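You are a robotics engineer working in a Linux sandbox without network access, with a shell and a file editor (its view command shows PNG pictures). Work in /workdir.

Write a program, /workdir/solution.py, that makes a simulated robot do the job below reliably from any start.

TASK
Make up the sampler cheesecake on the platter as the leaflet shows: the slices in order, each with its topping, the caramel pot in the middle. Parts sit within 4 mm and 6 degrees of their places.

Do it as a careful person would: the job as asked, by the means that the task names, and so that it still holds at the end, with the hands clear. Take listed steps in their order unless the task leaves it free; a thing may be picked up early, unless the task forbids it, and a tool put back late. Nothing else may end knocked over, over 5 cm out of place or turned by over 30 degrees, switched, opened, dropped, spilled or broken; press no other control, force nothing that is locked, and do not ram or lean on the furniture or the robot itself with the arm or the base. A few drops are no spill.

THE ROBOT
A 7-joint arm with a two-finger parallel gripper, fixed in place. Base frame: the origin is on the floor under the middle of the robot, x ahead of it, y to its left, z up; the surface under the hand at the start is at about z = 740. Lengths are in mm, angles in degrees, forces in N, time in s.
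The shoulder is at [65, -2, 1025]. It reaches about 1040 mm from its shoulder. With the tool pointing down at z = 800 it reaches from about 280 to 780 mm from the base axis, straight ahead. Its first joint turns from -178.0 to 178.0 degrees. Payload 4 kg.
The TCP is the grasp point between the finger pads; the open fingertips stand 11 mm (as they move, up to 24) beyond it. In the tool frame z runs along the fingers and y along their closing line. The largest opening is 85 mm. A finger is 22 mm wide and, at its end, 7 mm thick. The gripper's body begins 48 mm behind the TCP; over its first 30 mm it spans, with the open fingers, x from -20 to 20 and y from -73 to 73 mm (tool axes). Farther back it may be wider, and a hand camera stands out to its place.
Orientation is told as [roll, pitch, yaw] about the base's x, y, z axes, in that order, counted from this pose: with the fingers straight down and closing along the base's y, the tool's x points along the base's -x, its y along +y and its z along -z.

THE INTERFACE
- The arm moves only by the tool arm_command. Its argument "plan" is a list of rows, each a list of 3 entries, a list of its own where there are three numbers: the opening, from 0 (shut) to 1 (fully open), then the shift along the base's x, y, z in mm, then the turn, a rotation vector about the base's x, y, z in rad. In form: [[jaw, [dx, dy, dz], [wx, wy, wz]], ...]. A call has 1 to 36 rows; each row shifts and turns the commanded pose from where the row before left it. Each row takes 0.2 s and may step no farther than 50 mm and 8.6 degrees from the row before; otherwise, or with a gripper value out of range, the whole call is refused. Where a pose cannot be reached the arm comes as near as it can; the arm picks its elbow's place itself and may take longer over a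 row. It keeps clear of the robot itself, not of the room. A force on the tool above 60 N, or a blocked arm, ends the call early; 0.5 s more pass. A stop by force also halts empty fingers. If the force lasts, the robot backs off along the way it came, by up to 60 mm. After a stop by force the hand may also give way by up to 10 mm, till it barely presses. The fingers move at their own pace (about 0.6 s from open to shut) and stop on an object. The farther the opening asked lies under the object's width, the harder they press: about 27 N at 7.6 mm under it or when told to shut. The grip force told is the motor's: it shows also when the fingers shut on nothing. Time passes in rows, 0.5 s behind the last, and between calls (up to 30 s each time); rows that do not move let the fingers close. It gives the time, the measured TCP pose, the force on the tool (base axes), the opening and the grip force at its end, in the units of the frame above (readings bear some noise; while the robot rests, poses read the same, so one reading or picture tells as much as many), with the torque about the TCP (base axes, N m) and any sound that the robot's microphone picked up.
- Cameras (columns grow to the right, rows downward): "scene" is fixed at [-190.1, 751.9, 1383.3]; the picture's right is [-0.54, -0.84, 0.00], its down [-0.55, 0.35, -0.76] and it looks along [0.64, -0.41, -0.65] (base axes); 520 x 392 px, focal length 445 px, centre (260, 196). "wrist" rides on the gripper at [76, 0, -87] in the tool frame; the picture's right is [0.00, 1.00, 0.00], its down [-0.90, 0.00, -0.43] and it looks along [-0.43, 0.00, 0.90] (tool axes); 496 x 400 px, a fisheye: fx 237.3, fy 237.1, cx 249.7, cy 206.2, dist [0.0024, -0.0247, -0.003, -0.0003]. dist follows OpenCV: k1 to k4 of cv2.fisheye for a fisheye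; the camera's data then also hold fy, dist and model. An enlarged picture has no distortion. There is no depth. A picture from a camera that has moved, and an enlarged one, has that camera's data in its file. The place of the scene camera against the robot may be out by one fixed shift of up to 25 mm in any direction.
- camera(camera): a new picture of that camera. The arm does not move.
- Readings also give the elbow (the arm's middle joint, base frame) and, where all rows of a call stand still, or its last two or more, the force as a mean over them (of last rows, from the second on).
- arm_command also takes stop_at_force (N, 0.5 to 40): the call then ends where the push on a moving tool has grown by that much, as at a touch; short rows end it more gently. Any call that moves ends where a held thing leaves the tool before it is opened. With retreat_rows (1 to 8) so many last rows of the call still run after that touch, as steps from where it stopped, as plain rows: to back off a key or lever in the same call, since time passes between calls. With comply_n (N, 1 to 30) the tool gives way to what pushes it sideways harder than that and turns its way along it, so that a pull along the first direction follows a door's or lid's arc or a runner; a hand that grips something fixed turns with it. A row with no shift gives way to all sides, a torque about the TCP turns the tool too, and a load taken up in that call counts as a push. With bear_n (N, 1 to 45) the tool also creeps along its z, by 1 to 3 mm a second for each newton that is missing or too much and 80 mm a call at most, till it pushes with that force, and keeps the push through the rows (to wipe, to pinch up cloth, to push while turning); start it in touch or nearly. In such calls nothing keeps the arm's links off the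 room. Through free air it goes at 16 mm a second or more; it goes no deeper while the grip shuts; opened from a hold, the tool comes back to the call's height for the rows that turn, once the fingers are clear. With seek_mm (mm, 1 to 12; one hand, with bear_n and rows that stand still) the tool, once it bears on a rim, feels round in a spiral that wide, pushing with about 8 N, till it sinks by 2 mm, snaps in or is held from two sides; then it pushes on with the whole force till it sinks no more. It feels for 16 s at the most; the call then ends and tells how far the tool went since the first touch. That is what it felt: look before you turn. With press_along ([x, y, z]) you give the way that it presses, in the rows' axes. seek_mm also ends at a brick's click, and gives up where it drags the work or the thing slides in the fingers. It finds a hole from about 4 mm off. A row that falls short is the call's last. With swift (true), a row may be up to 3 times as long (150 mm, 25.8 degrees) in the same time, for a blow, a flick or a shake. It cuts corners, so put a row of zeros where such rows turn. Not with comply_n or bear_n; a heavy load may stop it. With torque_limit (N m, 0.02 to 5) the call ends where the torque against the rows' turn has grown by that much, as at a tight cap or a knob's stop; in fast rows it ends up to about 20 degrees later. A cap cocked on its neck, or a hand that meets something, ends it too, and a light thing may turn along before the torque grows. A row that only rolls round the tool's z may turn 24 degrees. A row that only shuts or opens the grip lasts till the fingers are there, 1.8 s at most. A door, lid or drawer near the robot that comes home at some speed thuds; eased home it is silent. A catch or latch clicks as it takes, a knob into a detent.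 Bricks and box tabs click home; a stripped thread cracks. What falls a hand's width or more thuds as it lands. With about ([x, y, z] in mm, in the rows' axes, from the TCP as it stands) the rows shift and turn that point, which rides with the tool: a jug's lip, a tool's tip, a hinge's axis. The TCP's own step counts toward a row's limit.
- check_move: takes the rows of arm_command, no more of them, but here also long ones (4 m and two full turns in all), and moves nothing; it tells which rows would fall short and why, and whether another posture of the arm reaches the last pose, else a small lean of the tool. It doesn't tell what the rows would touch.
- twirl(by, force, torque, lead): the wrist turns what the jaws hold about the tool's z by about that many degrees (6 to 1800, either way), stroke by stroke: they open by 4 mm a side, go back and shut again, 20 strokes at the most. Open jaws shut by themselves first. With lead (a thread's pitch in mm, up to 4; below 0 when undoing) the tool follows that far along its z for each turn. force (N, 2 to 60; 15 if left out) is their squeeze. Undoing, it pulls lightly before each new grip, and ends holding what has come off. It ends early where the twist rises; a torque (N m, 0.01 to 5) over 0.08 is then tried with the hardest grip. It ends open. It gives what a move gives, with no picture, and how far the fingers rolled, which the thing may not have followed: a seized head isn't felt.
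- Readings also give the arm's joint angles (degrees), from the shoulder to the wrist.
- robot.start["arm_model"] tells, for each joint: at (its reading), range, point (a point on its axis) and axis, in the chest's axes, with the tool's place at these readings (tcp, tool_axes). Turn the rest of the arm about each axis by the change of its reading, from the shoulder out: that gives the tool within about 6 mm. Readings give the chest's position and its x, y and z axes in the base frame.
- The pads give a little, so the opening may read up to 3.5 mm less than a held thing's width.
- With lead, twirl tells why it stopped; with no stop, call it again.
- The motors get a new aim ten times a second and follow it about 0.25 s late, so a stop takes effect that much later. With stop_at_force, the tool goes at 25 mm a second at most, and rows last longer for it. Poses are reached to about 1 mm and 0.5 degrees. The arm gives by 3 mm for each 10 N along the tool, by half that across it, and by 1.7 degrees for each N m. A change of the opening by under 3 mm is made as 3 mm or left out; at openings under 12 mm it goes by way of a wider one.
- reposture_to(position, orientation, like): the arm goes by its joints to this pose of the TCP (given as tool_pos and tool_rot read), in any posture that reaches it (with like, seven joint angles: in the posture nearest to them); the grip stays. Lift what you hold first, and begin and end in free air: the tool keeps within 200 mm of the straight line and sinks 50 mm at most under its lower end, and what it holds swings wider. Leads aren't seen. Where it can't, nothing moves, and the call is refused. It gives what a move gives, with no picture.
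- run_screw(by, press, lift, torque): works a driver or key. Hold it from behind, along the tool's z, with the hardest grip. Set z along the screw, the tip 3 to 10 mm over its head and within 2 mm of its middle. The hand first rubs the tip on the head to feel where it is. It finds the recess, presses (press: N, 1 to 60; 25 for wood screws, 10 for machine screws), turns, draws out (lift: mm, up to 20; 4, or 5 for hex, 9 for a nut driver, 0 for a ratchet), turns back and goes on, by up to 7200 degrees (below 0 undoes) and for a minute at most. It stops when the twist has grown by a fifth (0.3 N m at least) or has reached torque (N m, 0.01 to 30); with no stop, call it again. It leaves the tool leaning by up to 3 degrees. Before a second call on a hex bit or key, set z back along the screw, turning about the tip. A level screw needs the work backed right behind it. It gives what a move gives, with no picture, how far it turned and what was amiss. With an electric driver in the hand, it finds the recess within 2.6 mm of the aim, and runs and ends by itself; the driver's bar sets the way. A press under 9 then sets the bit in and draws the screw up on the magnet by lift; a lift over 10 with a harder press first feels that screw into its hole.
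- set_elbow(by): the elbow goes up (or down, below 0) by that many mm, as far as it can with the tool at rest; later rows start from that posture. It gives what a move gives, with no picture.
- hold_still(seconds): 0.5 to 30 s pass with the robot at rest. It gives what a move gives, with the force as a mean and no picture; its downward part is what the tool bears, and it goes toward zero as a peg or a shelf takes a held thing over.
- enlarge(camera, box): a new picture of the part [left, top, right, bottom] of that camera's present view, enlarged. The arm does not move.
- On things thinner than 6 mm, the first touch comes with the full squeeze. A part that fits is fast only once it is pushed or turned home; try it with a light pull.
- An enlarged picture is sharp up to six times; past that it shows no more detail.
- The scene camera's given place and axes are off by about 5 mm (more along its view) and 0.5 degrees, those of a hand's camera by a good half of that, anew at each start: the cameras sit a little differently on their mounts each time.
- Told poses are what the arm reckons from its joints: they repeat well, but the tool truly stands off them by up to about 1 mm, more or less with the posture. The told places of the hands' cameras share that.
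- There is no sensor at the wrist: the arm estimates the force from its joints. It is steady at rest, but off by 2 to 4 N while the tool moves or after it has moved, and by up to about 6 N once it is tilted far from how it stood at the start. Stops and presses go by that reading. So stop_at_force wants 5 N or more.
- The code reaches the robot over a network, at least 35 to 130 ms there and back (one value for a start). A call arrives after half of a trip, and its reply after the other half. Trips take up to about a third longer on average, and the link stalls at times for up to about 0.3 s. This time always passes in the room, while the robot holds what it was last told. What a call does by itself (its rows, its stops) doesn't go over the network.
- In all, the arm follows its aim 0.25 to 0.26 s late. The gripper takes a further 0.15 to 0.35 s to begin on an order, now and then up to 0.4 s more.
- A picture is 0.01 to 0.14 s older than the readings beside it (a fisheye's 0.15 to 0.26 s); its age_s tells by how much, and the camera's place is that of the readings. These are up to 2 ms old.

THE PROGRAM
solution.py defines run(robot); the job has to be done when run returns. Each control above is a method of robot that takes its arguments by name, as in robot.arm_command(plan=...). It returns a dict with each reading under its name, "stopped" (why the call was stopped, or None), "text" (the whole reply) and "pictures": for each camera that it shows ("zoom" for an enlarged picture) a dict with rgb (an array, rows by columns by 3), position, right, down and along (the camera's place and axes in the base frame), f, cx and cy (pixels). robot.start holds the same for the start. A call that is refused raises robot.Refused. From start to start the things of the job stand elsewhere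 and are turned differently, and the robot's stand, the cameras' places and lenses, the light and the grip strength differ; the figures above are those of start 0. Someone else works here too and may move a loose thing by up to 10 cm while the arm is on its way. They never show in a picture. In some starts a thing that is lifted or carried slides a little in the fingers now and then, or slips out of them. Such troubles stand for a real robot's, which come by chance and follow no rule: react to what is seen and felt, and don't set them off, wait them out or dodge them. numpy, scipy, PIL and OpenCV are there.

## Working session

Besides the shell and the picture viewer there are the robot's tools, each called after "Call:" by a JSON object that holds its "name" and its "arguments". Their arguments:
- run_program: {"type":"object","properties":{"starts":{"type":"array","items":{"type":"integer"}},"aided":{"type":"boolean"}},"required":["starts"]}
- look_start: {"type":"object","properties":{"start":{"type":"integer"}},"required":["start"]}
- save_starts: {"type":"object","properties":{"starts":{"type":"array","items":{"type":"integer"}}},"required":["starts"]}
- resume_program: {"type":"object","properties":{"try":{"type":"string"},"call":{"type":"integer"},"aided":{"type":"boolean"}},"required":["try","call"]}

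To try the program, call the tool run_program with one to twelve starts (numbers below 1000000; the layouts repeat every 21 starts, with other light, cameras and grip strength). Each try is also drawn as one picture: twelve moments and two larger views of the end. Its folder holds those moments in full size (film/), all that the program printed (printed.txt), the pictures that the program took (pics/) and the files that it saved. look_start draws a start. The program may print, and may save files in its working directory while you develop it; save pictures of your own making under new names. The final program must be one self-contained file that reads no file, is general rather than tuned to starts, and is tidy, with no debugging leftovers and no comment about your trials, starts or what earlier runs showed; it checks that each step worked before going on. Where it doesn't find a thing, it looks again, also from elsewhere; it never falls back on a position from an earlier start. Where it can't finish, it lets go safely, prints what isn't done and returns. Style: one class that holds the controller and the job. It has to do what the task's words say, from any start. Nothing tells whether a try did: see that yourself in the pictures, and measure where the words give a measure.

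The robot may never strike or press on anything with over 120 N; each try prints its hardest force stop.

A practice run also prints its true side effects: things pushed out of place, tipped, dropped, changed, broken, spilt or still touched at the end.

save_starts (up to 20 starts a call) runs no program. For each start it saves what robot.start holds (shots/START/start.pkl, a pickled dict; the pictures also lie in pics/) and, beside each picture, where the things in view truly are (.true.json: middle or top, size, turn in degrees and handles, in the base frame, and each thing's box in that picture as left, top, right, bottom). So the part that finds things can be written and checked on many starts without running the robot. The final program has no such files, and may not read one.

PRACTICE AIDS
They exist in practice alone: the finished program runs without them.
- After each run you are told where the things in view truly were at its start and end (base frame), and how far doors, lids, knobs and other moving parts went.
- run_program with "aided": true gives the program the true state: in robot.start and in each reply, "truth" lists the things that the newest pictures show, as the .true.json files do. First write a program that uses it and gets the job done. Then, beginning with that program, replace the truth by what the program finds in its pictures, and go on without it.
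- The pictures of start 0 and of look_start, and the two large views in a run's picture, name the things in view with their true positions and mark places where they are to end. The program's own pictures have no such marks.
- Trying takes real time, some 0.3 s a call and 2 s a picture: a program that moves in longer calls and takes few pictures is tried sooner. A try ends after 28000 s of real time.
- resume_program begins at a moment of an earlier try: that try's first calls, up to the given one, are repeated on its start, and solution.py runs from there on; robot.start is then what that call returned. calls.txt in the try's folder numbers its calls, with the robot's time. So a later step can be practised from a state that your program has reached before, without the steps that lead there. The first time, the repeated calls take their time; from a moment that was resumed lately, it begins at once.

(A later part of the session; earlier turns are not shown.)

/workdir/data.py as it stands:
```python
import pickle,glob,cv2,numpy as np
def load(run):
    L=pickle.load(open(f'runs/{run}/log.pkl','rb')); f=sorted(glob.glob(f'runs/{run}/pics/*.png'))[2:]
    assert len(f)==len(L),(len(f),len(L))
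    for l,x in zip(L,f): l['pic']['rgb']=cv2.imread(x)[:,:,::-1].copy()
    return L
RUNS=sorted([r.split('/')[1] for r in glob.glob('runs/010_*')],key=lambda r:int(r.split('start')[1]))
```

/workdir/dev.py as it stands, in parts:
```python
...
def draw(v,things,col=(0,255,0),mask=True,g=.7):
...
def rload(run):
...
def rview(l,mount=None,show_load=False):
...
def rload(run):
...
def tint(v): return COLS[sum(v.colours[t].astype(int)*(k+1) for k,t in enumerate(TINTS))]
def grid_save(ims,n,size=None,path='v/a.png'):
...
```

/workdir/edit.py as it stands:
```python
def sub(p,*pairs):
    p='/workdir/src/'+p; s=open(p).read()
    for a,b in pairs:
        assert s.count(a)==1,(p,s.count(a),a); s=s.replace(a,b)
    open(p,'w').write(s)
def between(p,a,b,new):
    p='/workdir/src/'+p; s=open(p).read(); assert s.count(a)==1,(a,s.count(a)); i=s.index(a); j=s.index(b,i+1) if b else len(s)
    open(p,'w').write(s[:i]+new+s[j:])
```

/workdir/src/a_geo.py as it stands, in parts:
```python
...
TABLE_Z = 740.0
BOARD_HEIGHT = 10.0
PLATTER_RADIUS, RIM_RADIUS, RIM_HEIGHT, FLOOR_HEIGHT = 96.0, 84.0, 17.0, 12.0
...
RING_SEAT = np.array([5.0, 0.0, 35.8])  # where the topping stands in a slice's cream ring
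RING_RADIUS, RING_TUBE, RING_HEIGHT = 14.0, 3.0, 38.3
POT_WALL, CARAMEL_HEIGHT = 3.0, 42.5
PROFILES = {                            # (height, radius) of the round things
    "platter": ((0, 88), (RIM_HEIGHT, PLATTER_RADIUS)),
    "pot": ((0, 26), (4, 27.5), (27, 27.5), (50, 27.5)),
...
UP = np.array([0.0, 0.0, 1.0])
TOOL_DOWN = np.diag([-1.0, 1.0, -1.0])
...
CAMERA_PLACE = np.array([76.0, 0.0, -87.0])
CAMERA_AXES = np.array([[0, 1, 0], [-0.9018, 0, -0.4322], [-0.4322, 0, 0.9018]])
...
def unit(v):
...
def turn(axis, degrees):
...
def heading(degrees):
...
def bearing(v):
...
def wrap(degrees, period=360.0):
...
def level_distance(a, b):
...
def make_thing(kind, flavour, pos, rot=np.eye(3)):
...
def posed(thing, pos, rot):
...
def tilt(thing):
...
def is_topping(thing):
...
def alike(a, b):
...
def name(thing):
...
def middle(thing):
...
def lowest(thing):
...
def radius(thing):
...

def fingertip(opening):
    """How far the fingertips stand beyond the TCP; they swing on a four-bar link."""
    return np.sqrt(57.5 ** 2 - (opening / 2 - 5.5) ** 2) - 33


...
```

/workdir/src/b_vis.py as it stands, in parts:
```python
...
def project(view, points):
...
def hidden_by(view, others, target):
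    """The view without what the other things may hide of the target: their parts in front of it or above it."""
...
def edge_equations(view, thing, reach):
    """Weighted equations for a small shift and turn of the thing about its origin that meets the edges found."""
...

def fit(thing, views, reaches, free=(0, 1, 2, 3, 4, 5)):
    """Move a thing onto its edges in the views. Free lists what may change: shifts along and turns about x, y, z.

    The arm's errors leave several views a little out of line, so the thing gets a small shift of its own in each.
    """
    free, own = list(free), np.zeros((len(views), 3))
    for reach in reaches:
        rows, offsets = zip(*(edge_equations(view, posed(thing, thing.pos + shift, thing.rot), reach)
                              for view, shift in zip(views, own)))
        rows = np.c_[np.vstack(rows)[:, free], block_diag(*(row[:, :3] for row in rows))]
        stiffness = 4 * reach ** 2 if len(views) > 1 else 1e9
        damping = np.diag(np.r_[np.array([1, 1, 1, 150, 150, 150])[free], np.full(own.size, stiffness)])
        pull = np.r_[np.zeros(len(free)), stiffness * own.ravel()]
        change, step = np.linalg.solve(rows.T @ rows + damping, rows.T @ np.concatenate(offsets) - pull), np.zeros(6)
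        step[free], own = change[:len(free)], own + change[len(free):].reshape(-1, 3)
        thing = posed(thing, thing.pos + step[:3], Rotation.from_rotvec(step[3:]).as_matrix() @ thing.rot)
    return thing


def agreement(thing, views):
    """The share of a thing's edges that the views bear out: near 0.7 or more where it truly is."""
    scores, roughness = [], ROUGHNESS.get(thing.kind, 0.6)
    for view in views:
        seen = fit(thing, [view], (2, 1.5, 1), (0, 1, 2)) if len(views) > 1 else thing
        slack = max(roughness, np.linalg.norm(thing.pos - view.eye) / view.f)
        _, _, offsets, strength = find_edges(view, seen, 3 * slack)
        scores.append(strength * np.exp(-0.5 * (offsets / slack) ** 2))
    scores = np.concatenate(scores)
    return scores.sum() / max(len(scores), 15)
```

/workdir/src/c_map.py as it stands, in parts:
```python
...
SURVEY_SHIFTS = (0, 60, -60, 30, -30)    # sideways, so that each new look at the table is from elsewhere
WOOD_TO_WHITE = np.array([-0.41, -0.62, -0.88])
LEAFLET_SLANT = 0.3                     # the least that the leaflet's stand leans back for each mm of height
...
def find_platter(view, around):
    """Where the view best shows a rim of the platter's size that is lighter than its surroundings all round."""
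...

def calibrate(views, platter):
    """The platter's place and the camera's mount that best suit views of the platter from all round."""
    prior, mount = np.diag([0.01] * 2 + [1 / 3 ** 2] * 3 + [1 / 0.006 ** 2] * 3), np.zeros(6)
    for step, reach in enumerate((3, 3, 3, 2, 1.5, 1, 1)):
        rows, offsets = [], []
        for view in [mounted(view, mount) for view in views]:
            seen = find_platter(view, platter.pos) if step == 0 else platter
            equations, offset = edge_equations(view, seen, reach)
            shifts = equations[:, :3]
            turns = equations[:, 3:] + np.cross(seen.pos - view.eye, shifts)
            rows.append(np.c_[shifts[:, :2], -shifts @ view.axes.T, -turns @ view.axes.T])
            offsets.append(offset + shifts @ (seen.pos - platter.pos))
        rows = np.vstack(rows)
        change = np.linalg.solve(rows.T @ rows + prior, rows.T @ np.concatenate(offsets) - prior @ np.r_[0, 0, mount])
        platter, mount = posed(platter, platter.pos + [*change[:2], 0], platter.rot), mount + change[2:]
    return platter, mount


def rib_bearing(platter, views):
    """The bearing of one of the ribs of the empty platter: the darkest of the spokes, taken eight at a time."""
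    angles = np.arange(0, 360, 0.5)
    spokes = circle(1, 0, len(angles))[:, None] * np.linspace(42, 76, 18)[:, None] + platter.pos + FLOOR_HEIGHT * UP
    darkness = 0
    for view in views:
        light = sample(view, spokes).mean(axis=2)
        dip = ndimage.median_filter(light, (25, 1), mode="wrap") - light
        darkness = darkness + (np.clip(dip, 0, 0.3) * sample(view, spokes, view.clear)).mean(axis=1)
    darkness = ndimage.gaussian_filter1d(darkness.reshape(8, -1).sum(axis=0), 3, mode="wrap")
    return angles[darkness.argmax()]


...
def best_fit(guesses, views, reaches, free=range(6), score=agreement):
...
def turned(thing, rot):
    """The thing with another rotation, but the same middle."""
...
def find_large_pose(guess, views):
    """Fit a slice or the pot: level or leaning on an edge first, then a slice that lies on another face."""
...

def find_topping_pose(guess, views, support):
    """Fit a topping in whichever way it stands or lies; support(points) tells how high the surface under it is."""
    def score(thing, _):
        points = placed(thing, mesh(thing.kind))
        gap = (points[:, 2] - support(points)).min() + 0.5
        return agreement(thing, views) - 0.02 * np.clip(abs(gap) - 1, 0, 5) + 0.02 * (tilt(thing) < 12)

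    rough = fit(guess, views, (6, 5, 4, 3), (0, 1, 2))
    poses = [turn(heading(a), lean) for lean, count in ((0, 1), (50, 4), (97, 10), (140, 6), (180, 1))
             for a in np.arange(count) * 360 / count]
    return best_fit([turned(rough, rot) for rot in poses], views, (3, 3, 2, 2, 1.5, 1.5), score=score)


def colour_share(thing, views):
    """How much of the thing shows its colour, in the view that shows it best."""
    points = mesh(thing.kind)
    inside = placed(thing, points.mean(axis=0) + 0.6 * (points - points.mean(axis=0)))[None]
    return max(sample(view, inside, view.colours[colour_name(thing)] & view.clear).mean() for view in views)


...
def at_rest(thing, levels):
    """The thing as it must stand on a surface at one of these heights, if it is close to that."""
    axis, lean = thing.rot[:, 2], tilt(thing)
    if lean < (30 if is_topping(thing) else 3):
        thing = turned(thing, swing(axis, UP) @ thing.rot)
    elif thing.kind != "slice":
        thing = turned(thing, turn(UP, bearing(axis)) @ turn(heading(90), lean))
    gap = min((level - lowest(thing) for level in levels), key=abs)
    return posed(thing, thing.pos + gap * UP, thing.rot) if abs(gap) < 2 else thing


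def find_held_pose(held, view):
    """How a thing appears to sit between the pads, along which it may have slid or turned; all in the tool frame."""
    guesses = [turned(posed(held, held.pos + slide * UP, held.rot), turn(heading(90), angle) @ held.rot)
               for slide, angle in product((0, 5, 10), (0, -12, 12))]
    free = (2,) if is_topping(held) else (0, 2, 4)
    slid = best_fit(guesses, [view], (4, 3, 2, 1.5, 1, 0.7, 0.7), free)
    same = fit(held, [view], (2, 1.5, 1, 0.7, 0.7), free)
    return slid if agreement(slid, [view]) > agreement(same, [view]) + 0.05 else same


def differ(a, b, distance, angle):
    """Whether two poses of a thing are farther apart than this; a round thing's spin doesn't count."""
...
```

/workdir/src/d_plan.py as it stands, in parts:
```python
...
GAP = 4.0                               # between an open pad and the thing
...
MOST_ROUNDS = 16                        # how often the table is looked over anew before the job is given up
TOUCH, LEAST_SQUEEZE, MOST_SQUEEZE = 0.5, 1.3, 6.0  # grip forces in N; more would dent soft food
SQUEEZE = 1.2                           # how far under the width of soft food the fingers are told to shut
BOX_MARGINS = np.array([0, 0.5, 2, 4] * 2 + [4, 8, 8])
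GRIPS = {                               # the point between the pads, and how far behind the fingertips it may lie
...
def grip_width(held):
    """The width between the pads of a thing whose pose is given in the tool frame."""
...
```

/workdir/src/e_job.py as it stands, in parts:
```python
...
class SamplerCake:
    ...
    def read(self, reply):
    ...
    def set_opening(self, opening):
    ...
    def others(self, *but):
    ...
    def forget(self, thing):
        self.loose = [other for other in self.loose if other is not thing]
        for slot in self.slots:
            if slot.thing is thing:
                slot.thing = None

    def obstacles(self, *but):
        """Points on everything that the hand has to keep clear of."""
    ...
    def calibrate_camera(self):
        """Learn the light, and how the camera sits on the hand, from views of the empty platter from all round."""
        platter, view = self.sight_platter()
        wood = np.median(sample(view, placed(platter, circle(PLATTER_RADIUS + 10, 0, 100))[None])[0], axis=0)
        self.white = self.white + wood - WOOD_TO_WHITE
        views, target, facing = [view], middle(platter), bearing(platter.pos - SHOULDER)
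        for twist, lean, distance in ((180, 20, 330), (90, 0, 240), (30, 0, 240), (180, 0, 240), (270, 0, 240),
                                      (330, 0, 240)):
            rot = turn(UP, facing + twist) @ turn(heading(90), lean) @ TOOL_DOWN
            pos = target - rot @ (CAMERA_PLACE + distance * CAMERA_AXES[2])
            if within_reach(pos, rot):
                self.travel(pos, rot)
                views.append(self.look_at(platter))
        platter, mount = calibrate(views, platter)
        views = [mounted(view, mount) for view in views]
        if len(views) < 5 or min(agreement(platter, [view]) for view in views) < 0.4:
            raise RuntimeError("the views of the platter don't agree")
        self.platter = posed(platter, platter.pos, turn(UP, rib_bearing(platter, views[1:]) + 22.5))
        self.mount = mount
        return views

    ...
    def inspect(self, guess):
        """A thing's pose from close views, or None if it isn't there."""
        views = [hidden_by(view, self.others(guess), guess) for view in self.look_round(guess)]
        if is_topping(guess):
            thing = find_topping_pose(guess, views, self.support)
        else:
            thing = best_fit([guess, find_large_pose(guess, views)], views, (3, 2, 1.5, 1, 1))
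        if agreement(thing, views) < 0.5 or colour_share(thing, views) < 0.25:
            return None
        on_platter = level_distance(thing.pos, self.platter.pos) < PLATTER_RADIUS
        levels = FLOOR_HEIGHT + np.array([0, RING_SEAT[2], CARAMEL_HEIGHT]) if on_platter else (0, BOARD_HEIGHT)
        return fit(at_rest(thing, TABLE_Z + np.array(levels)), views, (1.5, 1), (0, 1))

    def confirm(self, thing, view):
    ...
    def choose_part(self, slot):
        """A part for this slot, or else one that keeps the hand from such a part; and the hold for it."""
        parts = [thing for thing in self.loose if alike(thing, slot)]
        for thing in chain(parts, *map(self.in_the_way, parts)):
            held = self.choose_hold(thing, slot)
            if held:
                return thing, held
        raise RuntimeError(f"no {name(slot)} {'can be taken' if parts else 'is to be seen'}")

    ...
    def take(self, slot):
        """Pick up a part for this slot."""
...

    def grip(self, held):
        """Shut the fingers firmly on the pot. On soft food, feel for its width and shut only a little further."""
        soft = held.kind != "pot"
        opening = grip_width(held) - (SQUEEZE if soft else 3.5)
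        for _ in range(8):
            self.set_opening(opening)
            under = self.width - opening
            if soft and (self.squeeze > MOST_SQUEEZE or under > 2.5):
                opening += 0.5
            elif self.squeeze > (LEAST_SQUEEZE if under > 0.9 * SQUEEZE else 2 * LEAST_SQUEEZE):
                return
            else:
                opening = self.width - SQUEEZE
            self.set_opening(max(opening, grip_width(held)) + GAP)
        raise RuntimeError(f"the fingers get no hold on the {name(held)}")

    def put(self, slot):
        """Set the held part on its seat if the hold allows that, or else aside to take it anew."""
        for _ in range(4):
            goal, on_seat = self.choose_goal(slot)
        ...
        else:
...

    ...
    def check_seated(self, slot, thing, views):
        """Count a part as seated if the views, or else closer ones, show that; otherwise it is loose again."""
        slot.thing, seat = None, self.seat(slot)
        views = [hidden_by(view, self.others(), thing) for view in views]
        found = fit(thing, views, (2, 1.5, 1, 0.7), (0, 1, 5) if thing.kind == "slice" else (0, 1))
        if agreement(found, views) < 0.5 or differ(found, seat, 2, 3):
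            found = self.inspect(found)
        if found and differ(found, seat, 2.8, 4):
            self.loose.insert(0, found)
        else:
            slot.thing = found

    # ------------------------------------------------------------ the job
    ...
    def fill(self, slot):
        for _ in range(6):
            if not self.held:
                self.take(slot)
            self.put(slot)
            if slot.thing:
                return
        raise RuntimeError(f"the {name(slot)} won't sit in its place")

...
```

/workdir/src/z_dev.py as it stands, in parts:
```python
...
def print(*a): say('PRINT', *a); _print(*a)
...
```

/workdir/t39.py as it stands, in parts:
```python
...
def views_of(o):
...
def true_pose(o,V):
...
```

```bash
cd /workdir && cat > t40.py <<'E'
import glob,re,collections,numpy as np
rows=[]
for d in sorted(glob.glob('runs/0[12][0-9]_*')):
    try: T=[eval(x) for x in open(d+'/trace.txt').read().splitlines()]; E=open(d+'/events.txt').read().splitlines()
    except Exception: continue
    if not T or len(T[0])<9: continue
    kind=None
    for e in E:
        m=re.match(r'\[(\d+) .*\] hold (\w+( slice| pot)?)',e)
        if m: kind=m[2] if 'slice' not in m[2] else 'slice'
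        m=re.match(r"\[(\d+) .*grip ([\d.]+) (\[.*\])",e)
        if not m or 'pot' in kind: continue
        G=[tuple(map(float,re.split('[:/]',g))) for g in eval(m[3])]
        if not G: continue
        ask=G[-1][0]; H=[]
        for t in T:
            if t[0]>int(m[1]):
                if t[6]>ask+5 and t[7]<.5: break
                H.append((t[6],t[7]))
        if H: rows.append((d[5:],int(m[1]),kind,G,H))
S=collections.defaultdict(list)
for r,n,k,G,H in rows:
    mx=max(h[1] for h in H); S[k,G[-1][0]].append((G[-1][2],min(h[1] for h in H),mx,G[-1][1]))
    if mx>6 or max(g[2] for g in G)>6 or min(h[1] for h in H)<.5: print(r,n,k,G,H[:12])
for k in sorted(S):
    a=np.array(S[k]); print(k,len(a),'F',np.percentile(a[:,0],[0,50,100]),'min',a[:,1].min(),'max',np.sort(a[:,2])[-3:],'w',np.unique(a[:,3]))
E
python3 t40.py | cut -c1-260
```

```text
022_start16 269 slice [(48.9, 50.0, 1.1), (48.5, 49.5, 2.5)] [(48.8, 0.0), (48.8, 0.0), (48.8, 0.0), (48.8, 0.1), (48.8, 0.0), (48.8, 0.1), (48.8, 0.0), (48.8, 0.0), (48.8, 0.0), (48.8, 0.0), (48.8, 0.0), (48.8, 0.0)]
023_start10 533 meringue [(19.8, 19.9, 1.0), (18.7, 19.9, 1.6)] [(19.9, 2.0), (19.9, 2.0), (19.9, 2.2), (19.2, 0.1), (19.2, 0.1), (19.2, 0.1)]
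023_start12 629 meringue [(19.8, 20.0, 1.2), (18.8, 19.3, 31.1), (19.3, 20.0, 1.3), (18.8, 20.0, 6.9), (19.3, 20.3, 1.2), (19.1, 20.0, 2.5), (18.8, 20.0, 3.3)] [(20.0, 3.1), (20.0, 3.1), (20.0, 2.8), (20.0, 3.2), (20.0, 3.2), (20.0, 3.0), (20.0, 3.2), (20.0, 3
023_start22 634 blackberry [(19.8, 20.4, 1.5), (19.2, 20.0, 2.6), (18.8, 18.1, 33.0), (19.3, 19.2, 0.2), (18.0, 18.5, 0.3), (17.3, 18.1, 1.7), (16.9, 18.1, 2.8)] [(18.1, 3.1), (18.1, 2.5), (18.1, 2.8), (18.1, 3.2)]
023_start24 679 blackberry [(19.8, 20.4, 0.2), (19.2, 20.4, 1.7)] [(20.4, 2.0), (20.4, 1.5), (20.4, 2.0), (20.4, 2.1), (20.4, 2.2), (19.1, 26.9)]
023_start37 356 slice [(48.8, 50.1, 1.6)] [(50.1, 1.4), (50.1, 1.4), (49.1, 6.5), (49.1, 6.3), (49.1, 6.9), (49.1, 7.4), (49.1, 6.2), (49.1, 6.5), (49.1, 6.3), (49.1, 6.9), (49.1, 6.8), (49.1, 7.4)]
023_start37 671 slice [(48.8, 50.8, 8.4), (49.3, 50.8, 5.4)] [(49.7, 2.2), (49.7, 2.0), (49.7, 1.9), (49.7, 1.6), (49.7, 2.3), (49.7, 2.6), (49.7, 2.3), (49.7, 2.1), (49.7, 1.9)]
023_start7 386 truffle [(19.8, 20.7, 0.7), (19.5, 20.1, 36.2), (20.0, 20.7, 3.1)] [(20.7, 2.5), (20.7, 3.0), (20.7, 3.2), (20.7, 3.4)]
023_start7 444 strawberry [(19.8, 20.7, 1.7), (19.5, 20.1, 35.2), (20.0, 20.7, 3.0)] [(20.7, 3.0), (20.7, 3.2), (20.7, 3.3), (20.7, 2.9)]
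('blackberry', 16.8) 2 F [2.6  2.65 2.7 ] min 1.8 max [2.9 3. ] w [18.]
('blackberry', 16.9) 3 F [2.4 2.8 2.9] min 2.1 max [3.2 3.2 3.5] w [17.8 18.1]
('blackberry', 17.7) 1 F [3.1 3.1 3.1] min 1.7 max [3.4] w [18.9]
('blackberry', 18.7) 4 F [1.5  2.25 2.3 ] min 1.1 max [2.4 2.4 2.6] w [19.9]
('blackberry', 18.8) 4 F [2.6  3.25 3.6 ] min 2.3 max [3.3 3.4 3.7] w [19.9 20. ]
('blackberry', 18.9) 1 F [3.4 3.4 3.4] min 3.2 max [4.] w [20.1]
('blackberry', 19.1) 3 F [2.2 2.4 2.5] min 1.6 max [2.2 2.6 2.7] w [20.3]
('blackberry', 19.2) 9 F [1.5 2.3 3.1] min 1.3 max [ 3.2  3.4 26.9] w [20.  20.1 20.4]
('blackberry', 19.5) 1 F [2.5 2.5 2.5] min 1.4 max [2.6] w [20.3]
('meringue', 18.7) 5 F [1.5 2.2 3.2] min 0.1 max [2.7 2.9 3.4] w [19.9]
('meringue', 18.8) 6 F [2.5  2.75 3.3 ] min 2.3 max [3.2 3.3 3.4] w [20.]
('meringue', 18.9) 2 F [2.3  2.55 2.8 ] min 2.2 max [2.8 3. ] w [19.9 20.1]
('meringue', 19.1) 1 F [2. 2. 2.] min 1.3 max [2.3] w [20.3]
('meringue', 19.2) 3 F [2.  2.1 3. ] min 1.2 max [1.9 2.7 3.3] w [19.9 20.1 20.4]
('meringue', 19.8) 1 F [2.2 2.2 2.2] min 1.4 max [2.7] w [20.9]
('slice', 48.2) 3 F [2.3 2.8 3. ] min 1.8 max [2.5 3.  3.6] w [49.5]
('slice', 48.3) 6 F [1.9 2.2 2.6] min 1.5 max [2.6 2.7 2.7] w [49.5]
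('slice', 48.4) 29 F [1.4 2.9 4.3] min 1.5 max [3.9 4.1 4.8] w [49.2 49.3 49.6]
('slice', 48.5) 30 F [2.   2.45 3.1 ] min 0.0 max [3.2 3.2 3.4] w [49.5 49.6 49.7]
('slice', 48.7) 1 F [2.6 2.6 2.6] min 2.1 max [3.] w [49.5]
('slice', 48.8) 23 F [1.4 2.7 3.8] min 0.5 max [3.6 3.9 7.5] w [49.5 49.6 49.7 49.9 50.  50.1]
('slice', 48.9) 4 F [2.3 2.6 2.9] min 1.7 max [2.6 3.  3.3] w [49.5]
('slice', 49.3) 1 F [5.4 5.4 5.4] min 1.6 max [2.6] w [50.8]
('slice', 52.0) 2 F [1.9  2.45 3.  ] min 1.7 max [2.6 3.5] w [53.2]
('slice', 52.1) 1 F [2.4 2.4 2.4] min 2.3 max [2.8] w [53.3]
('strawberry', 18.9) 1 F [3.5 3.5 3.5] min 2.9 max [3.5] w [20.8]
('strawberry', 19.2) 4 F [2.1 2.7 2.8] min 2.2 max [3.2 3.2 3.5] w [20.8]
('strawberry', 19.3) 2 F [2.1  2.35 2.6 ] min 2.0 max [2.8 3.1] w [20.8]
('strawberry', 19.5) 12 F [2.   2.25 2.6 ] min 1.5 max [2.7 2.7 2.7] w [20.7 20.8]
('strawberry', 19.6) 1 F [2.6 2.6 2.6] min 1.6 max [2.7] w [20.8]
('strawberry', 19.8) 10 F [2.9  3.55 4.4 ] min 1.6 max [4.1 4.2 4.3] w [20.7 20.8 20.9]
('strawberry', 19.9) 12 F [2.4 3.  3.9] min 2.3 max [3.5 3.8 4.1] w [20.7 20.8]
('strawberry', 20.0) 1 F [3. 3. 3.] min 2.9 max [3.3] w [20.7]
('truffle', 19.5) 6 F [2.2  2.65 3.6 ] min 1.7 max [2.9 3.4 4.2] w [20.7 20.8]
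('truffle', 19.6) 5 F [2.1 2.8 3. ] min 1.4 max [3.2 3.3 3.3] w [20.8]
('truffle', 19.7) 1 F [2.4 2.4 2.4] min 1.9 max [2.5] w [20.9]
('truffle', 19.8) 7 F [2.5 3.2 4.5] min 1.9 max [3.8 4.4 4.4] w [20.7 20.8 20.9]
('truffle', 19.9) 4 F [2.4  2.75 3.6 ] min 2.0 max [3.1 3.1 3.4] w [20.7 20.8]
('truffle', 20.0) 2 F [2.7 2.9 3.1] min 2.5 max [3.4 3.5] w [20.7]
```

```bash
cd /workdir && python3 - <<'E'
from edit import *
between('c_map.py','def find_topping_pose','def colour_share','''def gap_to(levels, thing):
    """From a thing's lowest point up or down to the nearest of these heights."""
    return min(levels - lowest(thing), key=abs)


def find_topping_pose(guess, views, levels):
    """Fit a topping in whichever way it stands or lies on a surface at one of these heights."""
    def score(thing, _):
        return agreement(thing, views) - 0.02 * np.clip(abs(gap_to(levels, thing)) - 1, 0, 5) + 0.02 * (tilt(thing) < 12)

    rough = fit(guess, views, (6, 5, 4, 3), (0, 1, 2))
    poses = [turn(heading(a), lean) for lean, count in ((0, 1), (52, 8), (97, 10), (140, 6), (180, 1))
             for a in np.arange(count) * 360 / count]
    return best_fit([turned(rough, rot) for rot in poses], views, (3, 3, 2, 2, 1.5, 1.5), score=score)


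''')
sub('c_map.py',('    gap = min((level - lowest(thing) for level in levels), key=abs)\n','    gap = gap_to(levels, thing)\n'),
('''    guesses = [turned(posed(held, held.pos + slide * UP, held.rot), turn(heading(90), angle) @ held.rot)
               for slide, angle in product((0, 5, 10), (0, -12, 12))]
    free = (2,) if is_topping(held) else (0, 2, 4)
''','''    free, angles = ((2,), (0,)) if is_topping(held) else ((0, 2, 4), (0, -12, 12))
    guesses = [turned(posed(held, held.pos + slide * UP, held.rot), turn(heading(90), angle) @ held.rot)
               for slide, angle in product((0, 5, 10), angles)]
'''))
between('c_map.py','def calibrate','def rib_bearing','''def calibrate(views, platter):
    """The platter's place and the camera's mount that best suit where the platter appears in views from all round."""
    rows, offsets = [], []
    for view in views:
        seen = fit(find_platter(view, platter.pos), [view], (3, 2, 1.5, 1, 1), (0, 1, 2)).pos
        ray = unit(seen - view.eye)
        weight = 2 * np.eye(3) - 1.4 * np.outer(ray, ray)
        rows.append(weight @ np.c_[np.eye(3)[:, :2], -view.axes.T, -np.cross(view.axes, seen - view.eye).T])
        offsets.append(weight @ (seen - platter.pos))
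    rows, prior = np.vstack(rows), np.diag([0.01] * 2 + [1 / 3 ** 2] * 3 + [1 / 0.006 ** 2] * 3)
    change = np.linalg.solve(rows.T @ rows + prior, rows.T @ np.concatenate(offsets))
    return posed(platter, platter.pos + [*change[:2], 0], platter.rot), change[2:]


''')
sub('e_job.py',('''        for twist, lean, distance in ((180, 20, 330), (90, 0, 240), (30, 0, 240), (180, 0, 240), (270, 0, 240),
                                      (330, 0, 240)):
            rot = turn(UP, facing + twist) @ turn(heading(90), lean) @ TOOL_DOWN
            pos = target - rot @ (CAMERA_PLACE + distance * CAMERA_AXES[2])
''','''        for twist, lean, ray in CALIBRATION_VIEWS:
            rot = turn(UP, facing + twist) @ turn(heading(90), lean) @ TOOL_DOWN
            pos = target - rot @ (CAMERA_PLACE + ray @ CAMERA_AXES)
'''),('len(views) < 5 or','len(views) < 8 or'),
('''        if is_topping(guess):
            thing = find_topping_pose(guess, views, self.support)
''','''        on_platter = level_distance(guess.pos, self.platter.pos) < PLATTER_RADIUS
        levels = TABLE_Z + np.array(PLATTER_LEVELS if on_platter else (0, BOARD_HEIGHT))
        if is_topping(guess):
            thing = find_topping_pose(guess, views, levels)
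'''),('''        on_platter = level_distance(thing.pos, self.platter.pos) < PLATTER_RADIUS
        levels = FLOOR_HEIGHT + np.array([0, RING_SEAT[2], CARAMEL_HEIGHT]) if on_platter else (0, BOARD_HEIGHT)
        return fit(at_rest(thing, TABLE_Z + np.array(levels)), views, (1.5, 1), (0, 1))
''','''        return fit(at_rest(thing, levels), views, (1.5, 1), (0, 1))
'''))
sub('a_geo.py',('POT_WALL, CARAMEL_HEIGHT = 3.0, 42.5\n','POT_WALL, CARAMEL_HEIGHT = 3.0, 42.5\nPLATTER_LEVELS = FLOOR_HEIGHT + np.array([0, RING_SEAT[2], CARAMEL_HEIGHT])\n'))
sub('c_map.py',('WOOD_TO_WHITE =','''CALIBRATION_VIEWS = (                   # the hand's twist and lean, and the ray from its camera to the platter
    (180, 20, (0, 0, 330)), (180, 0, (-130, -40, 230)), (180, 0, (130, -40, 230)), (90, 0, (0, 0, 240)),
    (30, 0, (0, 0, 240)), (180, 0, (0, 0, 240)), (180, 12, (130, -70, 230)), (180, 12, (-130, -70, 230)),
    (270, 0, (0, 0, 240)), (330, 0, (0, 0, 240)))
WOOD_TO_WHITE ='''))
E
cat > t41.py <<'E'
from t39 import *
import time
n=collections.Counter()
part=int(sys.argv[1])
for i,o in enumerate(D):
    if i%2!=part or not o['truth']: continue
    key=(o['guess'].kind,o['truth']['tilt']); n[key]+=1
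    if n[key]>(4 if key[0]!='blackberry' else 99) and o['run']!='023_start37': continue
    V=views_of(o); g=o['guess']; t0=time.time()
    lv=TABLE_Z+np.array(PLATTER_LEVELS if g.pos[2]>775 else (0,10))
    t=find_topping_pose(g,V,lv); a=agreement(t,V)
    if abs(tilt(t)-o['truth']['tilt'])>(12 if key[1] else 25) or a<.62: print(o['run'],o['k'],key,f'tilt {tilt(t):.0f} a {a:.2f} low {lowest(t):.1f}',middle(t)-o['truth']['centre'],f'{time.time()-t0:.1f}s')
print(sum(n.values()))
E
(python3 t41.py 0 > o0.txt & python3 t41.py 1 > o1.txt; wait; cat o0.txt o1.txt) | cut -c1-150
```

```text
022_start16 201 ('strawberry', 105) tilt 101 a 0.22 low 765.1 [ -8.12 -10.44  14.94] 0.5s
022_start16 215 ('strawberry', 105) tilt 139 a 0.31 low 760.6 [ -2.   -10.35  12.24] 0.5s
022_start16 227 ('strawberry', 105) tilt 56 a 0.24 low 758.9 [ -5.49 -12.95  13.14] 0.5s
023_start24 142 ('truffle', 87) tilt 88 a 0.57 low 748.9 [-3.03  3.32  9.31] 0.5s
023_start24 220 ('blackberry', 54) tilt 22 a 0.72 low 748.6 [-0.28 -0.05  0.01] 0.5s
023_start34 193 ('meringue', 116) tilt 1 a 0.73 low 741.1 [-4.54 -0.21  6.37] 0.5s
99
022_start13 49 ('meringue', 116) tilt 3 a 0.73 low 741.6 [-3.72  2.35  7.12] 0.5s
022_start16 195 ('strawberry', 105) tilt 33 a 0.25 low 758.7 [ -4.2  -12.48  14.42] 0.5s
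022_start16 208 ('strawberry', 105) tilt 31 a 0.27 low 758.2 [ -3.33 -11.33  13.89] 0.5s
022_start16 221 ('strawberry', 105) tilt 99 a 0.24 low 766.1 [ -4.53 -10.78  16.  ] 0.5s
022_start16 257 ('strawberry', 105) tilt 11 a 0.22 low 760.1 [ -7.1  -11.87  14.94] 0.5s
023_start24 237 ('blackberry', 54) tilt 16 a 0.71 low 748.9 [ 0.08 -0.19  0.01] 0.5s
023_start34 141 ('meringue', 116) tilt 5 a 0.73 low 741.4 [-4.22  2.8   7.08] 0.5s
105
```

```bash
cd /workdir && cat > t42.py <<'E'
from t39 import *
ims=[]
for o in D:
    if (o['run'],o['k']) in [('023_start24',142),('023_start34',193),('022_start13',49),('023_start34',141),('023_start24',220)] or (o['truth'] and o['truth']['tilt']==116):
        print(o['run'],o['event'][:130],o['truth']['centre'],o['truth']['tilt'])
        V=views_of(o); g=o['guess']; t=find_topping_pose(g,V,TABLE_Z+np.array((0,10))); u=true_pose(o,V)
        print('    ',agreement(t,V),tilt(t),agreement(u,V),tilt(u),lowest(u))
        if len(ims)<30:
          for v in V:
            im=draw(v,[t],mask=False); c=project(v,middle(t)).astype(int); r=int(24*v.f/np.linalg.norm(middle(t)-v.eye))
            im=cv2.copyMakeBorder(im,r,r,r,r,0); ims.append(im[c[1]:c[1]+2*r,c[0]:c[0]+2*r])
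grid_save(ims,6,280)
E
python3 t42.py
```

```text
022_start13 [117 p49 t204] inspect meringue [701.  121.3 742.5] tilt 0 z 740.0 0.51 d=[-3.4  1.7  5. ] tilt 0/116  [705.0, 119.0, 748.0] 116
     0.7290107986510501 3.2958196610520933 0.7901125384801151 116.00000000000001 738.8995831746939
023_start10 [584 p191 t1040] inspect meringue [334.8 411.5 750.4] tilt 114 z 750.0 0.76 d=[-0.  -0.5  1. ] tilt 114/116  [336.0, 408.0, 758.0] 116
     0.8054394523453716 115.90217740194568 0.8006034725426634 116.00000000000001 749.3762218933716
023_start24 [409 p142 t713] inspect truffle [637.  319.6 754.5] tilt 92 z 740.0 0.79 d=[ 1.1 -1.6  0.5] tilt 92/87  [641.0, 313.0, 750.0] 87
     0.5711137223139241 87.58585318644747 0.7748303480840993 87.00000000000001 739.439902343945
023_start24 [635 p220 t1096] inspect blackberry [ 594.1 -323.8  762.5] tilt 0 z 750.0 0.68 d=[-0.1 -0.1 -0.5] tilt 0/54  [593.0, -327.0, 762.0] 54
     0.7153977487756857 21.560755985373405 0.7353873329573865 54.0 746.7760882655476
023_start34 [109 p46 t186] inspect meringue [700.1 121.8 743.1] tilt 112 z 740.0 0.74 d=[-0.1  0.5  1.1] tilt 112/116  [705.0, 119.0, 748.0] 116
     0.7900718994010343 113.62196919145836 0.8126689587637412 116.00000000000001 738.9004603752783
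023_start34 [206 p85 t337] inspect meringue [699.8 121.5 742.9] tilt 117 z 740.0 0.74 d=[-0.9  0.2  0.9] tilt 117/116  [705.0, 119.0, 748.0] 116
     0.762905937740939 111.02669664170715 0.8131596800658443 116.00000000000001 739.0281091676459
023_start34 [372 p141 t617] inspect meringue [699.8 121.8 742.9] tilt 110 z 740.0 0.63 d=[-0.2  1.1  1.1] tilt 110/116  [705.0, 119.0, 748.0] 116
     0.7283092862926828 4.5337413707771494 0.8091259381467888 116.00000000000001 738.8096491811627
023_start34 [558 p193 t938] inspect meringue [ 84.5 608.3 754. ] tilt 111 z 740.0 0.86 d=[-0.  -0.3  1.1] tilt 111/116  [96.0, 608.0, 748.0] 116
     0.7326911499468323 1.4875278577045978 0.8374442703179763 116.00000000000001 738.7052302649751
```

View /workdir/v/a.png

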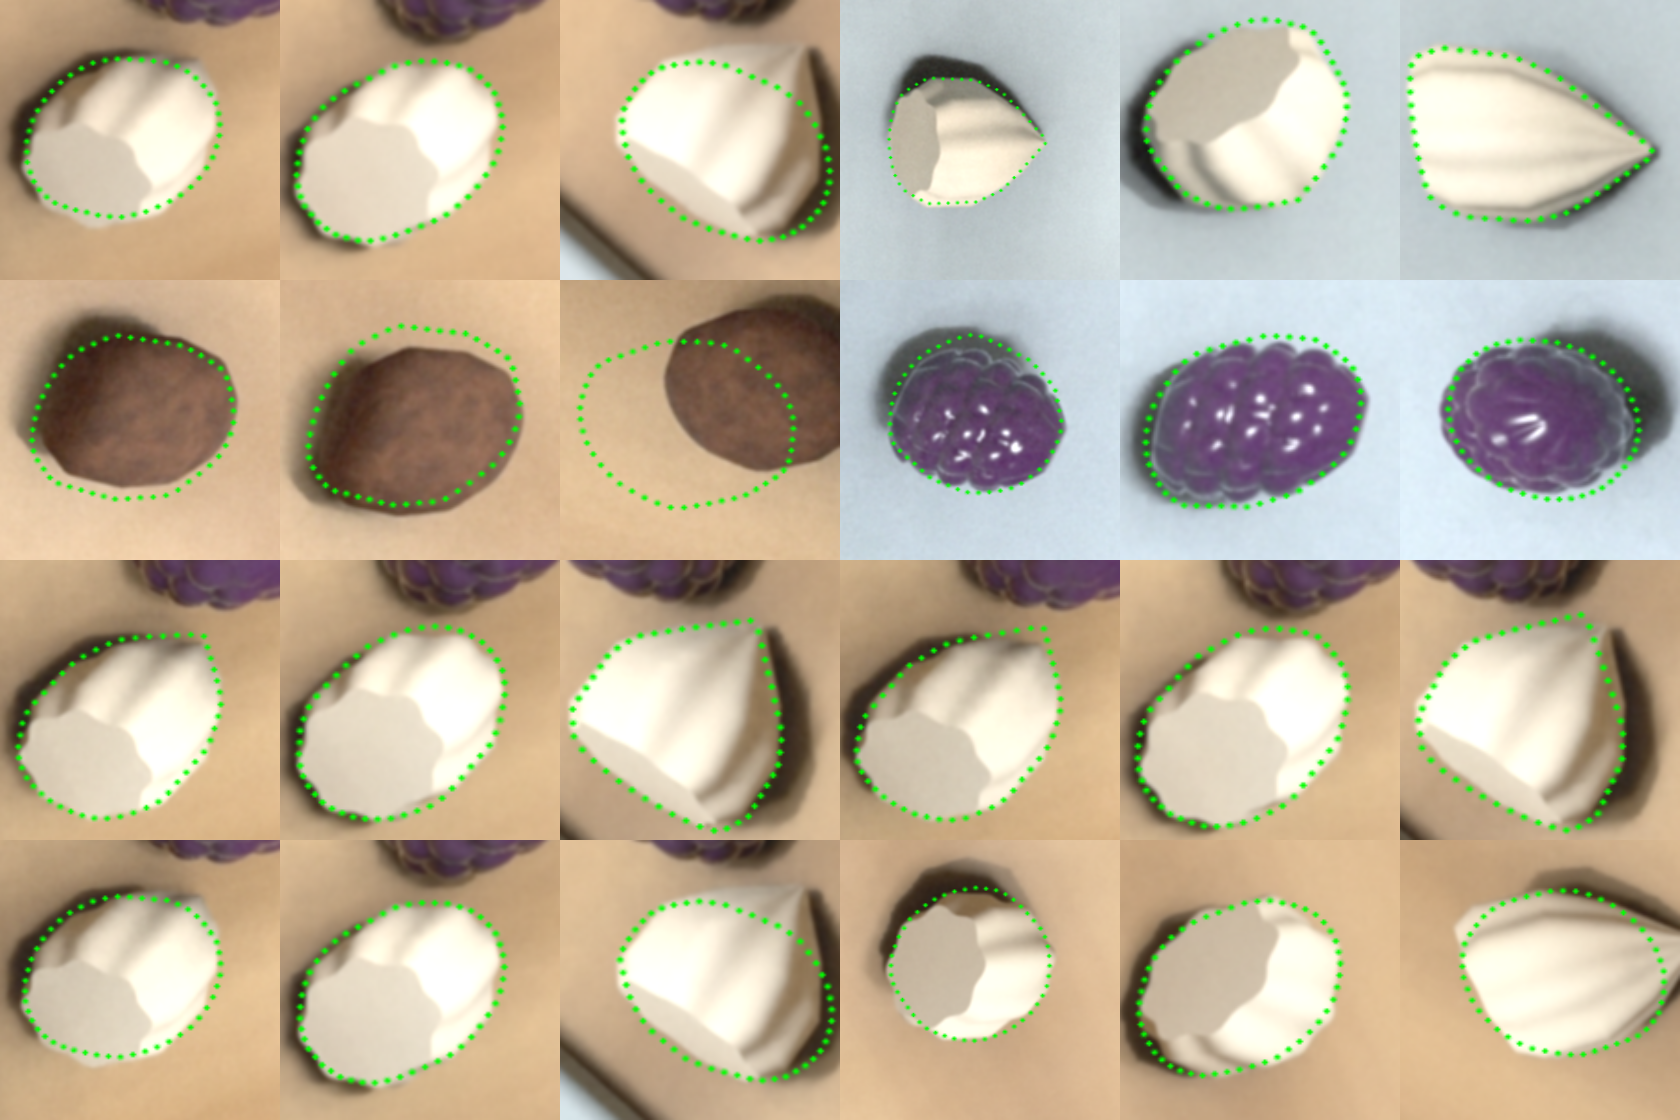

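```bash
cd /workdir && python3 - <<'E'
from edit import *
between('b_vis.py','def fit(','def agreement','''def fit(thing, views, reaches, free=(0, 1, 2, 3, 4, 5)):
    """Move a thing onto its edges in the views. Free lists what may change: shifts along and turns about x, y, z.

    The arm's errors leave several views a little out of line, so the thing gets a small shift of its own in each.
    """
    free, own = list(free), np.zeros((len(views), 2))
    for reach in reaches:
        rows, offsets = zip(*(edge_equations(view, posed(thing, thing.pos + [*shift, 0], thing.rot), reach)
                              for view, shift in zip(views, own)))
        rows = np.c_[np.vstack(rows)[:, free], block_diag(*(row[:, :2] for row in rows))]
        stiffness = 4 * reach ** 3 if len(views) > 1 else 1e9
        damping = np.diag(np.r_[np.array([1, 1, 1, 150, 150, 150])[free], np.full(own.size, stiffness)])
        pull = np.r_[np.zeros(len(free)), stiffness * own.ravel()]
        change, step = np.linalg.solve(rows.T @ rows + damping, rows.T @ np.concatenate(offsets) - pull), np.zeros(6)
        step[free], own = change[:len(free)], own + change[len(free):].reshape(-1, 2)
        thing = posed(thing, thing.pos + step[:3], Rotation.from_rotvec(step[3:]).as_matrix() @ thing.rot)
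    return thing


''')
sub('b_vis.py',('fit(thing, [view], (2, 1.5, 1), (0, 1, 2))','fit(thing, [view], (2, 1.5, 1), (0, 1))'))
sub('c_map.py',('''    rough = fit(guess, views, (6, 5, 4, 3), (0, 1, 2))
    poses = [turn(heading(a), lean) for lean, count in ((0, 1), (52, 8), (97, 10), (140, 6), (180, 1))
             for a in np.arange(count) * 360 / count]
    return best_fit([turned(rough, rot) for rot in poses], views, (3, 3, 2, 2, 1.5, 1.5), score=score)
''','''    rough = fit(guess, views, (8, 6, 5, 4, 3), (0, 1, 2))
    poses = [turned(rough, turn(heading(a), lean)) for lean, count in ((0, 1), (52, 8), (100, 12), (145, 6), (180, 1))
             for a in np.arange(count) * 360 / count]
    poses += [posed(thing, thing.pos + gap_to(levels - 2, thing) * UP + 2 * UP, thing.rot) for thing in poses]
    return best_fit(poses, views, (5, 4, 3, 2.5, 2, 1.5, 1.5), score=score)
'''))
E
(python3 t41.py 0 > o0.txt & python3 t41.py 1 > o1.txt; wait; cat o0.txt o1.txt) | grep -v 022_start16 | cut -c1-150
```

```text
023_start22 164 ('blackberry', 0) tilt 118 a 0.67 low 787.0 [-0.02  0.18 -1.53] 1.3s
023_start24 220 ('blackberry', 54) tilt 21 a 0.70 low 748.8 [-0.17  0.01  0.25] 1.2s
99
023_start24 237 ('blackberry', 54) tilt 20 a 0.69 low 749.0 [-0.03 -0.05  0.3 ] 1.2s
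105
```

```bash
cd /workdir && cat > t43.py <<'E'
from dev import *
import re,time
for run in sys.argv[1:]:
    L=rload(run); E=open(f'runs/{run}/events.txt').read().splitlines(); n=0
    for e in E:
        m=re.match(r'\[\d+ p(\d+) t\d+\] inspect (\w+) (slice|pot) \[([^\]]*)\]',e)
        if not m: continue
        n+=1
        if n>13: break
        k=int(m[1]); pos=np.array(m[4].split(),float); ls=L[k-3:k]
        g=make_thing(m[3],m[2],pos)
        T=[t for l in ls for t in l['truth'] if m[3] in t['name'] and level_distance(np.array(t['centre']),pos)<25]
        if T and m[3]=='slice': g.rot=turn(UP,T[0]['yaw']+5)
        oth=[t for t in ls[0]['loose']+ls[0]['seated'] if np.linalg.norm(middle(t)-middle(g))>12]
        V=[hidden_by(rview(l),oth,g) for l in ls]; t0=time.time()
        t=best_fit([g,find_large_pose(g,V)],V,(3,2,1.5,1,1))
        print(run,k,m[2],m[3],f'a {agreement(t,V):.2f} tilt {tilt(t):.1f} low {lowest(t):.1f}',T and (middle(t)-T[0]['centre'],T[0]['tilt'],round(wrap(bearing(t.rot[:,0])-T[0]['yaw']),1)),f'{time.time()-t0:.1f}s')
E
(python3 t43.py 023_start37 023_start7 > o0.txt & python3 t43.py 023_start24 023_start11 > o1.txt; wait; cat o0.txt o1.txt) | sed 's/np.float64//; s/array//' | cut -c4-130
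```

```text
_start37 19 strawberry slice a 0.75 tilt 0.3 low 749.0 (([ 1.18, -1.69, -1.25]), 0, (-0.4)) 0.9s
_start37 22 lemon slice a 0.80 tilt 0.2 low 748.8 (([ 1.26, -2.02, -1.45]), 0, (-0.5)) 0.9s
_start37 25 lemon slice a 0.78 tilt 0.4 low 748.9 (([ 1.06, -1.38, -1.25]), 0, (-0.6)) 0.9s
_start37 28 strawberry slice a 0.72 tilt 0.1 low 749.1 (([ 1.08, -2.16, -1.26]), 0, (-0.8)) 0.9s
_start37 31 chocolate slice a 0.60 tilt 0.9 low 748.1 (([ 0.6 , -2.11, -1.74]), 0, (-0.4)) 1.6s
_start37 34 blackberry slice a 0.69 tilt 0.4 low 739.3 (([ 2.1 , -1.13, -0.84]), 0, (-0.8)) 0.9s
_start37 37 caramel pot a 0.77 tilt 0.6 low 749.5 [] 0.6s
_start37 40 blackberry slice a 0.74 tilt 0.3 low 748.6 (([ 1.47, -1.72, -1.59]), 0, (-1.0)) 1.0s
_start37 43 chocolate slice a 0.64 tilt 0.5 low 749.8 (([ 0.34, -1.54, -0.3 ]), 0, (0.1)) 1.5s
_start37 46 strawberry slice a 0.26 tilt 171.2 low 757.6 [] 4.4s
_start37 49 blackberry slice a 0.36 tilt 89.3 low 759.0 [] 4.3s
_start37 52 chocolate slice a 0.38 tilt 80.2 low 771.4 [] 4.4s
_start37 92 strawberry slice a 0.75 tilt 0.2 low 748.7 (([ 1.24, -1.83, -1.54]), 0, (-0.3)) 1.0s
_start7 19 strawberry slice a 0.75 tilt 25.1 low 739.7 (([ 1.28,  0.43, -0.34]), 26, (-0.6)) 1.7s
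_start7 22 chocolate slice a 0.71 tilt 16.8 low 738.6 (([ 1.34,  0.56, -1.31]), 17, (-0.8)) 1.0s
_start7 25 strawberry slice a 0.74 tilt 0.2 low 749.0 (([ 0.78,  0.81, -1.27]), 0, (-0.4)) 1.1s
_start7 28 lemon slice a 0.79 tilt 0.3 low 739.2 (([ 0.89,  1.03, -0.96]), 0, (-0.7)) 1.1s
_start7 31 blackberry slice a 0.77 tilt 0.3 low 749.2 (([ 1.  ,  0.47, -1.  ]), 0, (0.3)) 1.0s
_start7 34 caramel pot a 0.79 tilt 10.9 low 739.2 [] 0.6s
_start7 37 lemon slice a 0.81 tilt 0.2 low 748.6 (([ 0.85,  0.96, -1.7 ]), 0, (-0.5)) 1.0s
_start7 40 blackberry slice a 0.75 tilt 0.3 low 748.8 (([ 0.37,  0.83, -1.38]), 0, (-0.2)) 1.0s
_start7 43 chocolate slice a 0.74 tilt 0.8 low 748.9 (([ 0.05,  0.09, -1.09]), 0, (-0.7)) 1.0s
_start7 73 strawberry slice a 0.73 tilt 0.3 low 738.6 (([-0.15,  0.5 , -1.6 ]), 0, (0.0)) 1.0s
_start7 110 chocolate slice a 0.71 tilt 16.8 low 738.4 (([ 1.34,  0.67, -1.48]), 17, (-0.8)) 1.0s
_start24 19 lemon slice a 0.77 tilt 16.0 low 738.4 (([ 1.07, -1.  , -1.33]), 16, (-0.2)) 1.0s
_start24 22 strawberry slice a 0.74 tilt 0.2 low 748.3 (([ 0.23, -0.42, -1.95]), 0, (-0.1)) 1.0s
_start24 25 blackberry slice a 0.73 tilt 0.2 low 738.3 (([ 0.7 , -1.32, -1.98]), 0, (-0.2)) 1.0s
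_start24 28 blackberry slice a 0.76 tilt 0.3 low 748.2 (([ 0.07, -0.53, -2.05]), 0, (-0.7)) 1.0s
_start24 31 lemon slice a 0.79 tilt 0.2 low 748.3 (([ 0.53, -0.41, -1.94]), 0, (-0.1)) 1.1s
_start24 34 chocolate slice a 0.76 tilt 0.2 low 747.9 (([ 0.22, -0.85, -2.39]), 0, (0.1)) 1.0s
_start24 37 strawberry slice a 0.75 tilt 0.4 low 748.8 (([-0.  , -0.61, -1.3 ]), 0, (-0.1)) 1.0s
_start24 40 caramel pot a 0.81 tilt 0.6 low 748.9 [] 0.6s
_start24 43 chocolate slice a 0.70 tilt 0.3 low 748.3 (([-0.32,  0.08, -1.93]), 0, (-0.2)) 1.1s
_start24 126 caramel pot a 0.80 tilt 0.6 low 748.7 [] 0.6s
_start11 19 lemon slice a 0.79 tilt 0.2 low 748.8 (([-0.29, -0.53, -1.47]), 0, (0.4)) 1.0s
_start11 22 blackberry slice a 0.74 tilt 0.4 low 738.9 (([-0.62,  0.02, -1.25]), 0, (0.7)) 1.0s
_start11 25 lemon slice a 0.75 tilt 0.8 low 738.8 (([-0.86,  0.15, -1.04]), 0, (-0.2)) 1.0s
_start11 28 strawberry slice a 0.76 tilt 0.2 low 749.1 (([-1.08, -0.05, -1.19]), 0, (0.4)) 1.0s
_start11 31 strawberry slice a 0.74 tilt 0.2 low 749.2 (([-0.61, -0.2 , -1.04]), 0, (0.2)) 1.0s
_start11 34 chocolate slice a 0.75 tilt 0.4 low 748.4 (([-0.99, -0.01, -1.73]), 0, (0.2)) 1.0s
_start11 37 chocolate slice a 0.72 tilt 17.5 low 739.7 (([-0.74, -0.06,  0.26]), 18, (-0.2)) 1.1s
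_start11 40 blackberry slice a 0.75 tilt 0.1 low 748.9 (([-0.48,  0.02, -1.38]), 0, (0.0)) 1.0s
_start11 43 caramel pot a 0.79 tilt 0.2 low 749.5 [] 0.6s
_start11 115 blackberry slice a 0.73 tilt 0.3 low 738.8 (([-0.57, -0.03, -1.4 ]), 0, (0.7)) 1.0s
_start11 122 blackberry slice a 0.74 tilt 0.5 low 749.0 (([-1.01, -0.2 , -1.11]), 0, (0.5)) 1.0s
```

```bash
cd /workdir && python3 - <<'E'
from edit import *
sub('c_map.py',('if abs(gap) < 2 else thing','if abs(gap) < 3.5 else thing'))
sub('d_plan.py',('''TOUCH, LEAST_SQUEEZE, MOST_SQUEEZE = 0.5, 1.3, 6.0  # grip forces in N; more would dent soft food
SQUEEZE = 1.2                           # how far under the width of soft food the fingers are told to shut
''','''TOUCH, MOST_SQUEEZE = 0.4, 6.0          # grip forces in N; more would dent soft food
SQUEEZES = {                            # how far under a thing's outer width the fingers go, and the force that holds it
    "slice": (1.3, 2.0), "pot": (3.5, 8.0), "truffle": (1.1, 1.2), "strawberry": (1.1, 1.2),
    "blackberry": (1.4, 1.0), "meringue": (1.7, 1.2)}
'''))
between('e_job.py','    def grip(','    def put(','''    def grip(self, held):
        """Shut the fingers till they hold. They bite hard when told to go over a millimetre into what stops them."""
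        under, least = SQUEEZES[held.kind]
        opening = grip_width(held) - under
        for attempt in range(8):
            self.set_opening(opening)
            if held.kind != "pot" and (self.squeeze > MOST_SQUEEZE or self.width > opening + 2.5):
                opening += 0.5
            elif self.squeeze > least * 0.92 ** attempt:
                return
            else:
                opening = np.clip(self.width - 0.95, opening - 0.3, opening)
            self.set_opening(max(opening, grip_width(held)) + GAP)
        raise RuntimeError(f"the fingers get no hold on the {name(held)}")

''')
sub('e_job.py',('''        """A part for this slot, or else one that keeps the hand from such a part; and the hold for it."""
        parts = [thing for thing in self.loose if alike(thing, slot)]
''','''        """What lies on this slot's seat, else a part for it, else what keeps the hand from these; and the hold."""
        seat = self.seat(slot)
        parts = [thing for thing in self.loose if overlap(thing, seat)]
        parts = parts or [thing for thing in self.loose if alike(thing, slot)]
'''),
('''        slot.thing, seat = None, self.seat(slot)
        views = [hidden_by(view, self.others(), thing) for view in views]
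''','''        slot.thing = None
        views = [hidden_by(view, self.others(), thing) for view in views]
'''),
('''differ(found, seat, 2, 3):
            found = self.inspect(found)
        if found and differ(found, seat, 2.8, 4):
            self.loose.insert(0, found)
        else:
            slot.thing = found
''','''differ(found, self.seat(slot), 2, 3):
            found = self.inspect(found)
        if found:
            self.loose.insert(0, found)
        self.claim(slot)

    def claim(self, slot):
        """Count a loose part as seated if it stands on this slot's seat."""
        for thing in self.loose:
            if alike(thing, slot) and not differ(thing, self.seat(slot), 2.8, 4):
                self.forget(thing)
                slot.thing = thing
'''),
('''        for _ in range(6):
            if not self.held:
                self.take(slot)
            self.put(slot)
            if slot.thing:
                return
        raise''','''        self.claim(slot)
        for _ in range(6):
            if slot.thing:
                return
            if not self.held:
                self.take(slot)
            self.put(slot)
        if not slot.thing:
            raise'''))
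sub('a_geo.py',('def fingertip','''def overlap(a, b):
    return np.linalg.norm(middle(a) - middle(b)) < 0.75 * (radius(a) + radius(b))


def fingertip'''))
E
cat > t44.py <<'E'
from dev import *
import re
ims=[]
for d in sorted(glob.glob('runs/023_*')):
    run=d[5:]; L=rload(run)
    for e in open(d+'/events.txt'):
        m=re.match(r'\[\d+ p(\d+) t\d+\] check_landing RAISED',e)
        if m:
            print(run,e.strip()); v=rview(L[int(m[1])-1]); ims+=[draw(v,[]),tint(v)]
grid_save(ims,6,300)
E
python3 t44.py
```

```text
023_start11 [255 p99 t451] check_landing RAISED something stands beside the blackberry slice
023_start12 [233 p89 t408] check_landing RAISED something stands beside the chocolate slice
023_start12 [457 p159 t815] check_landing RAISED something stands beside the blackberry
023_start22 [267 p98 t464] check_landing RAISED something stands beside the blackberry slice
023_start24 [453 p154 t795] check_landing RAISED something stands beside the strawberry
023_start24 [504 p176 t881] check_landing RAISED something stands beside the strawberry
023_start7 [249 p94 t435] check_landing RAISED something stands beside the chocolate slice
```

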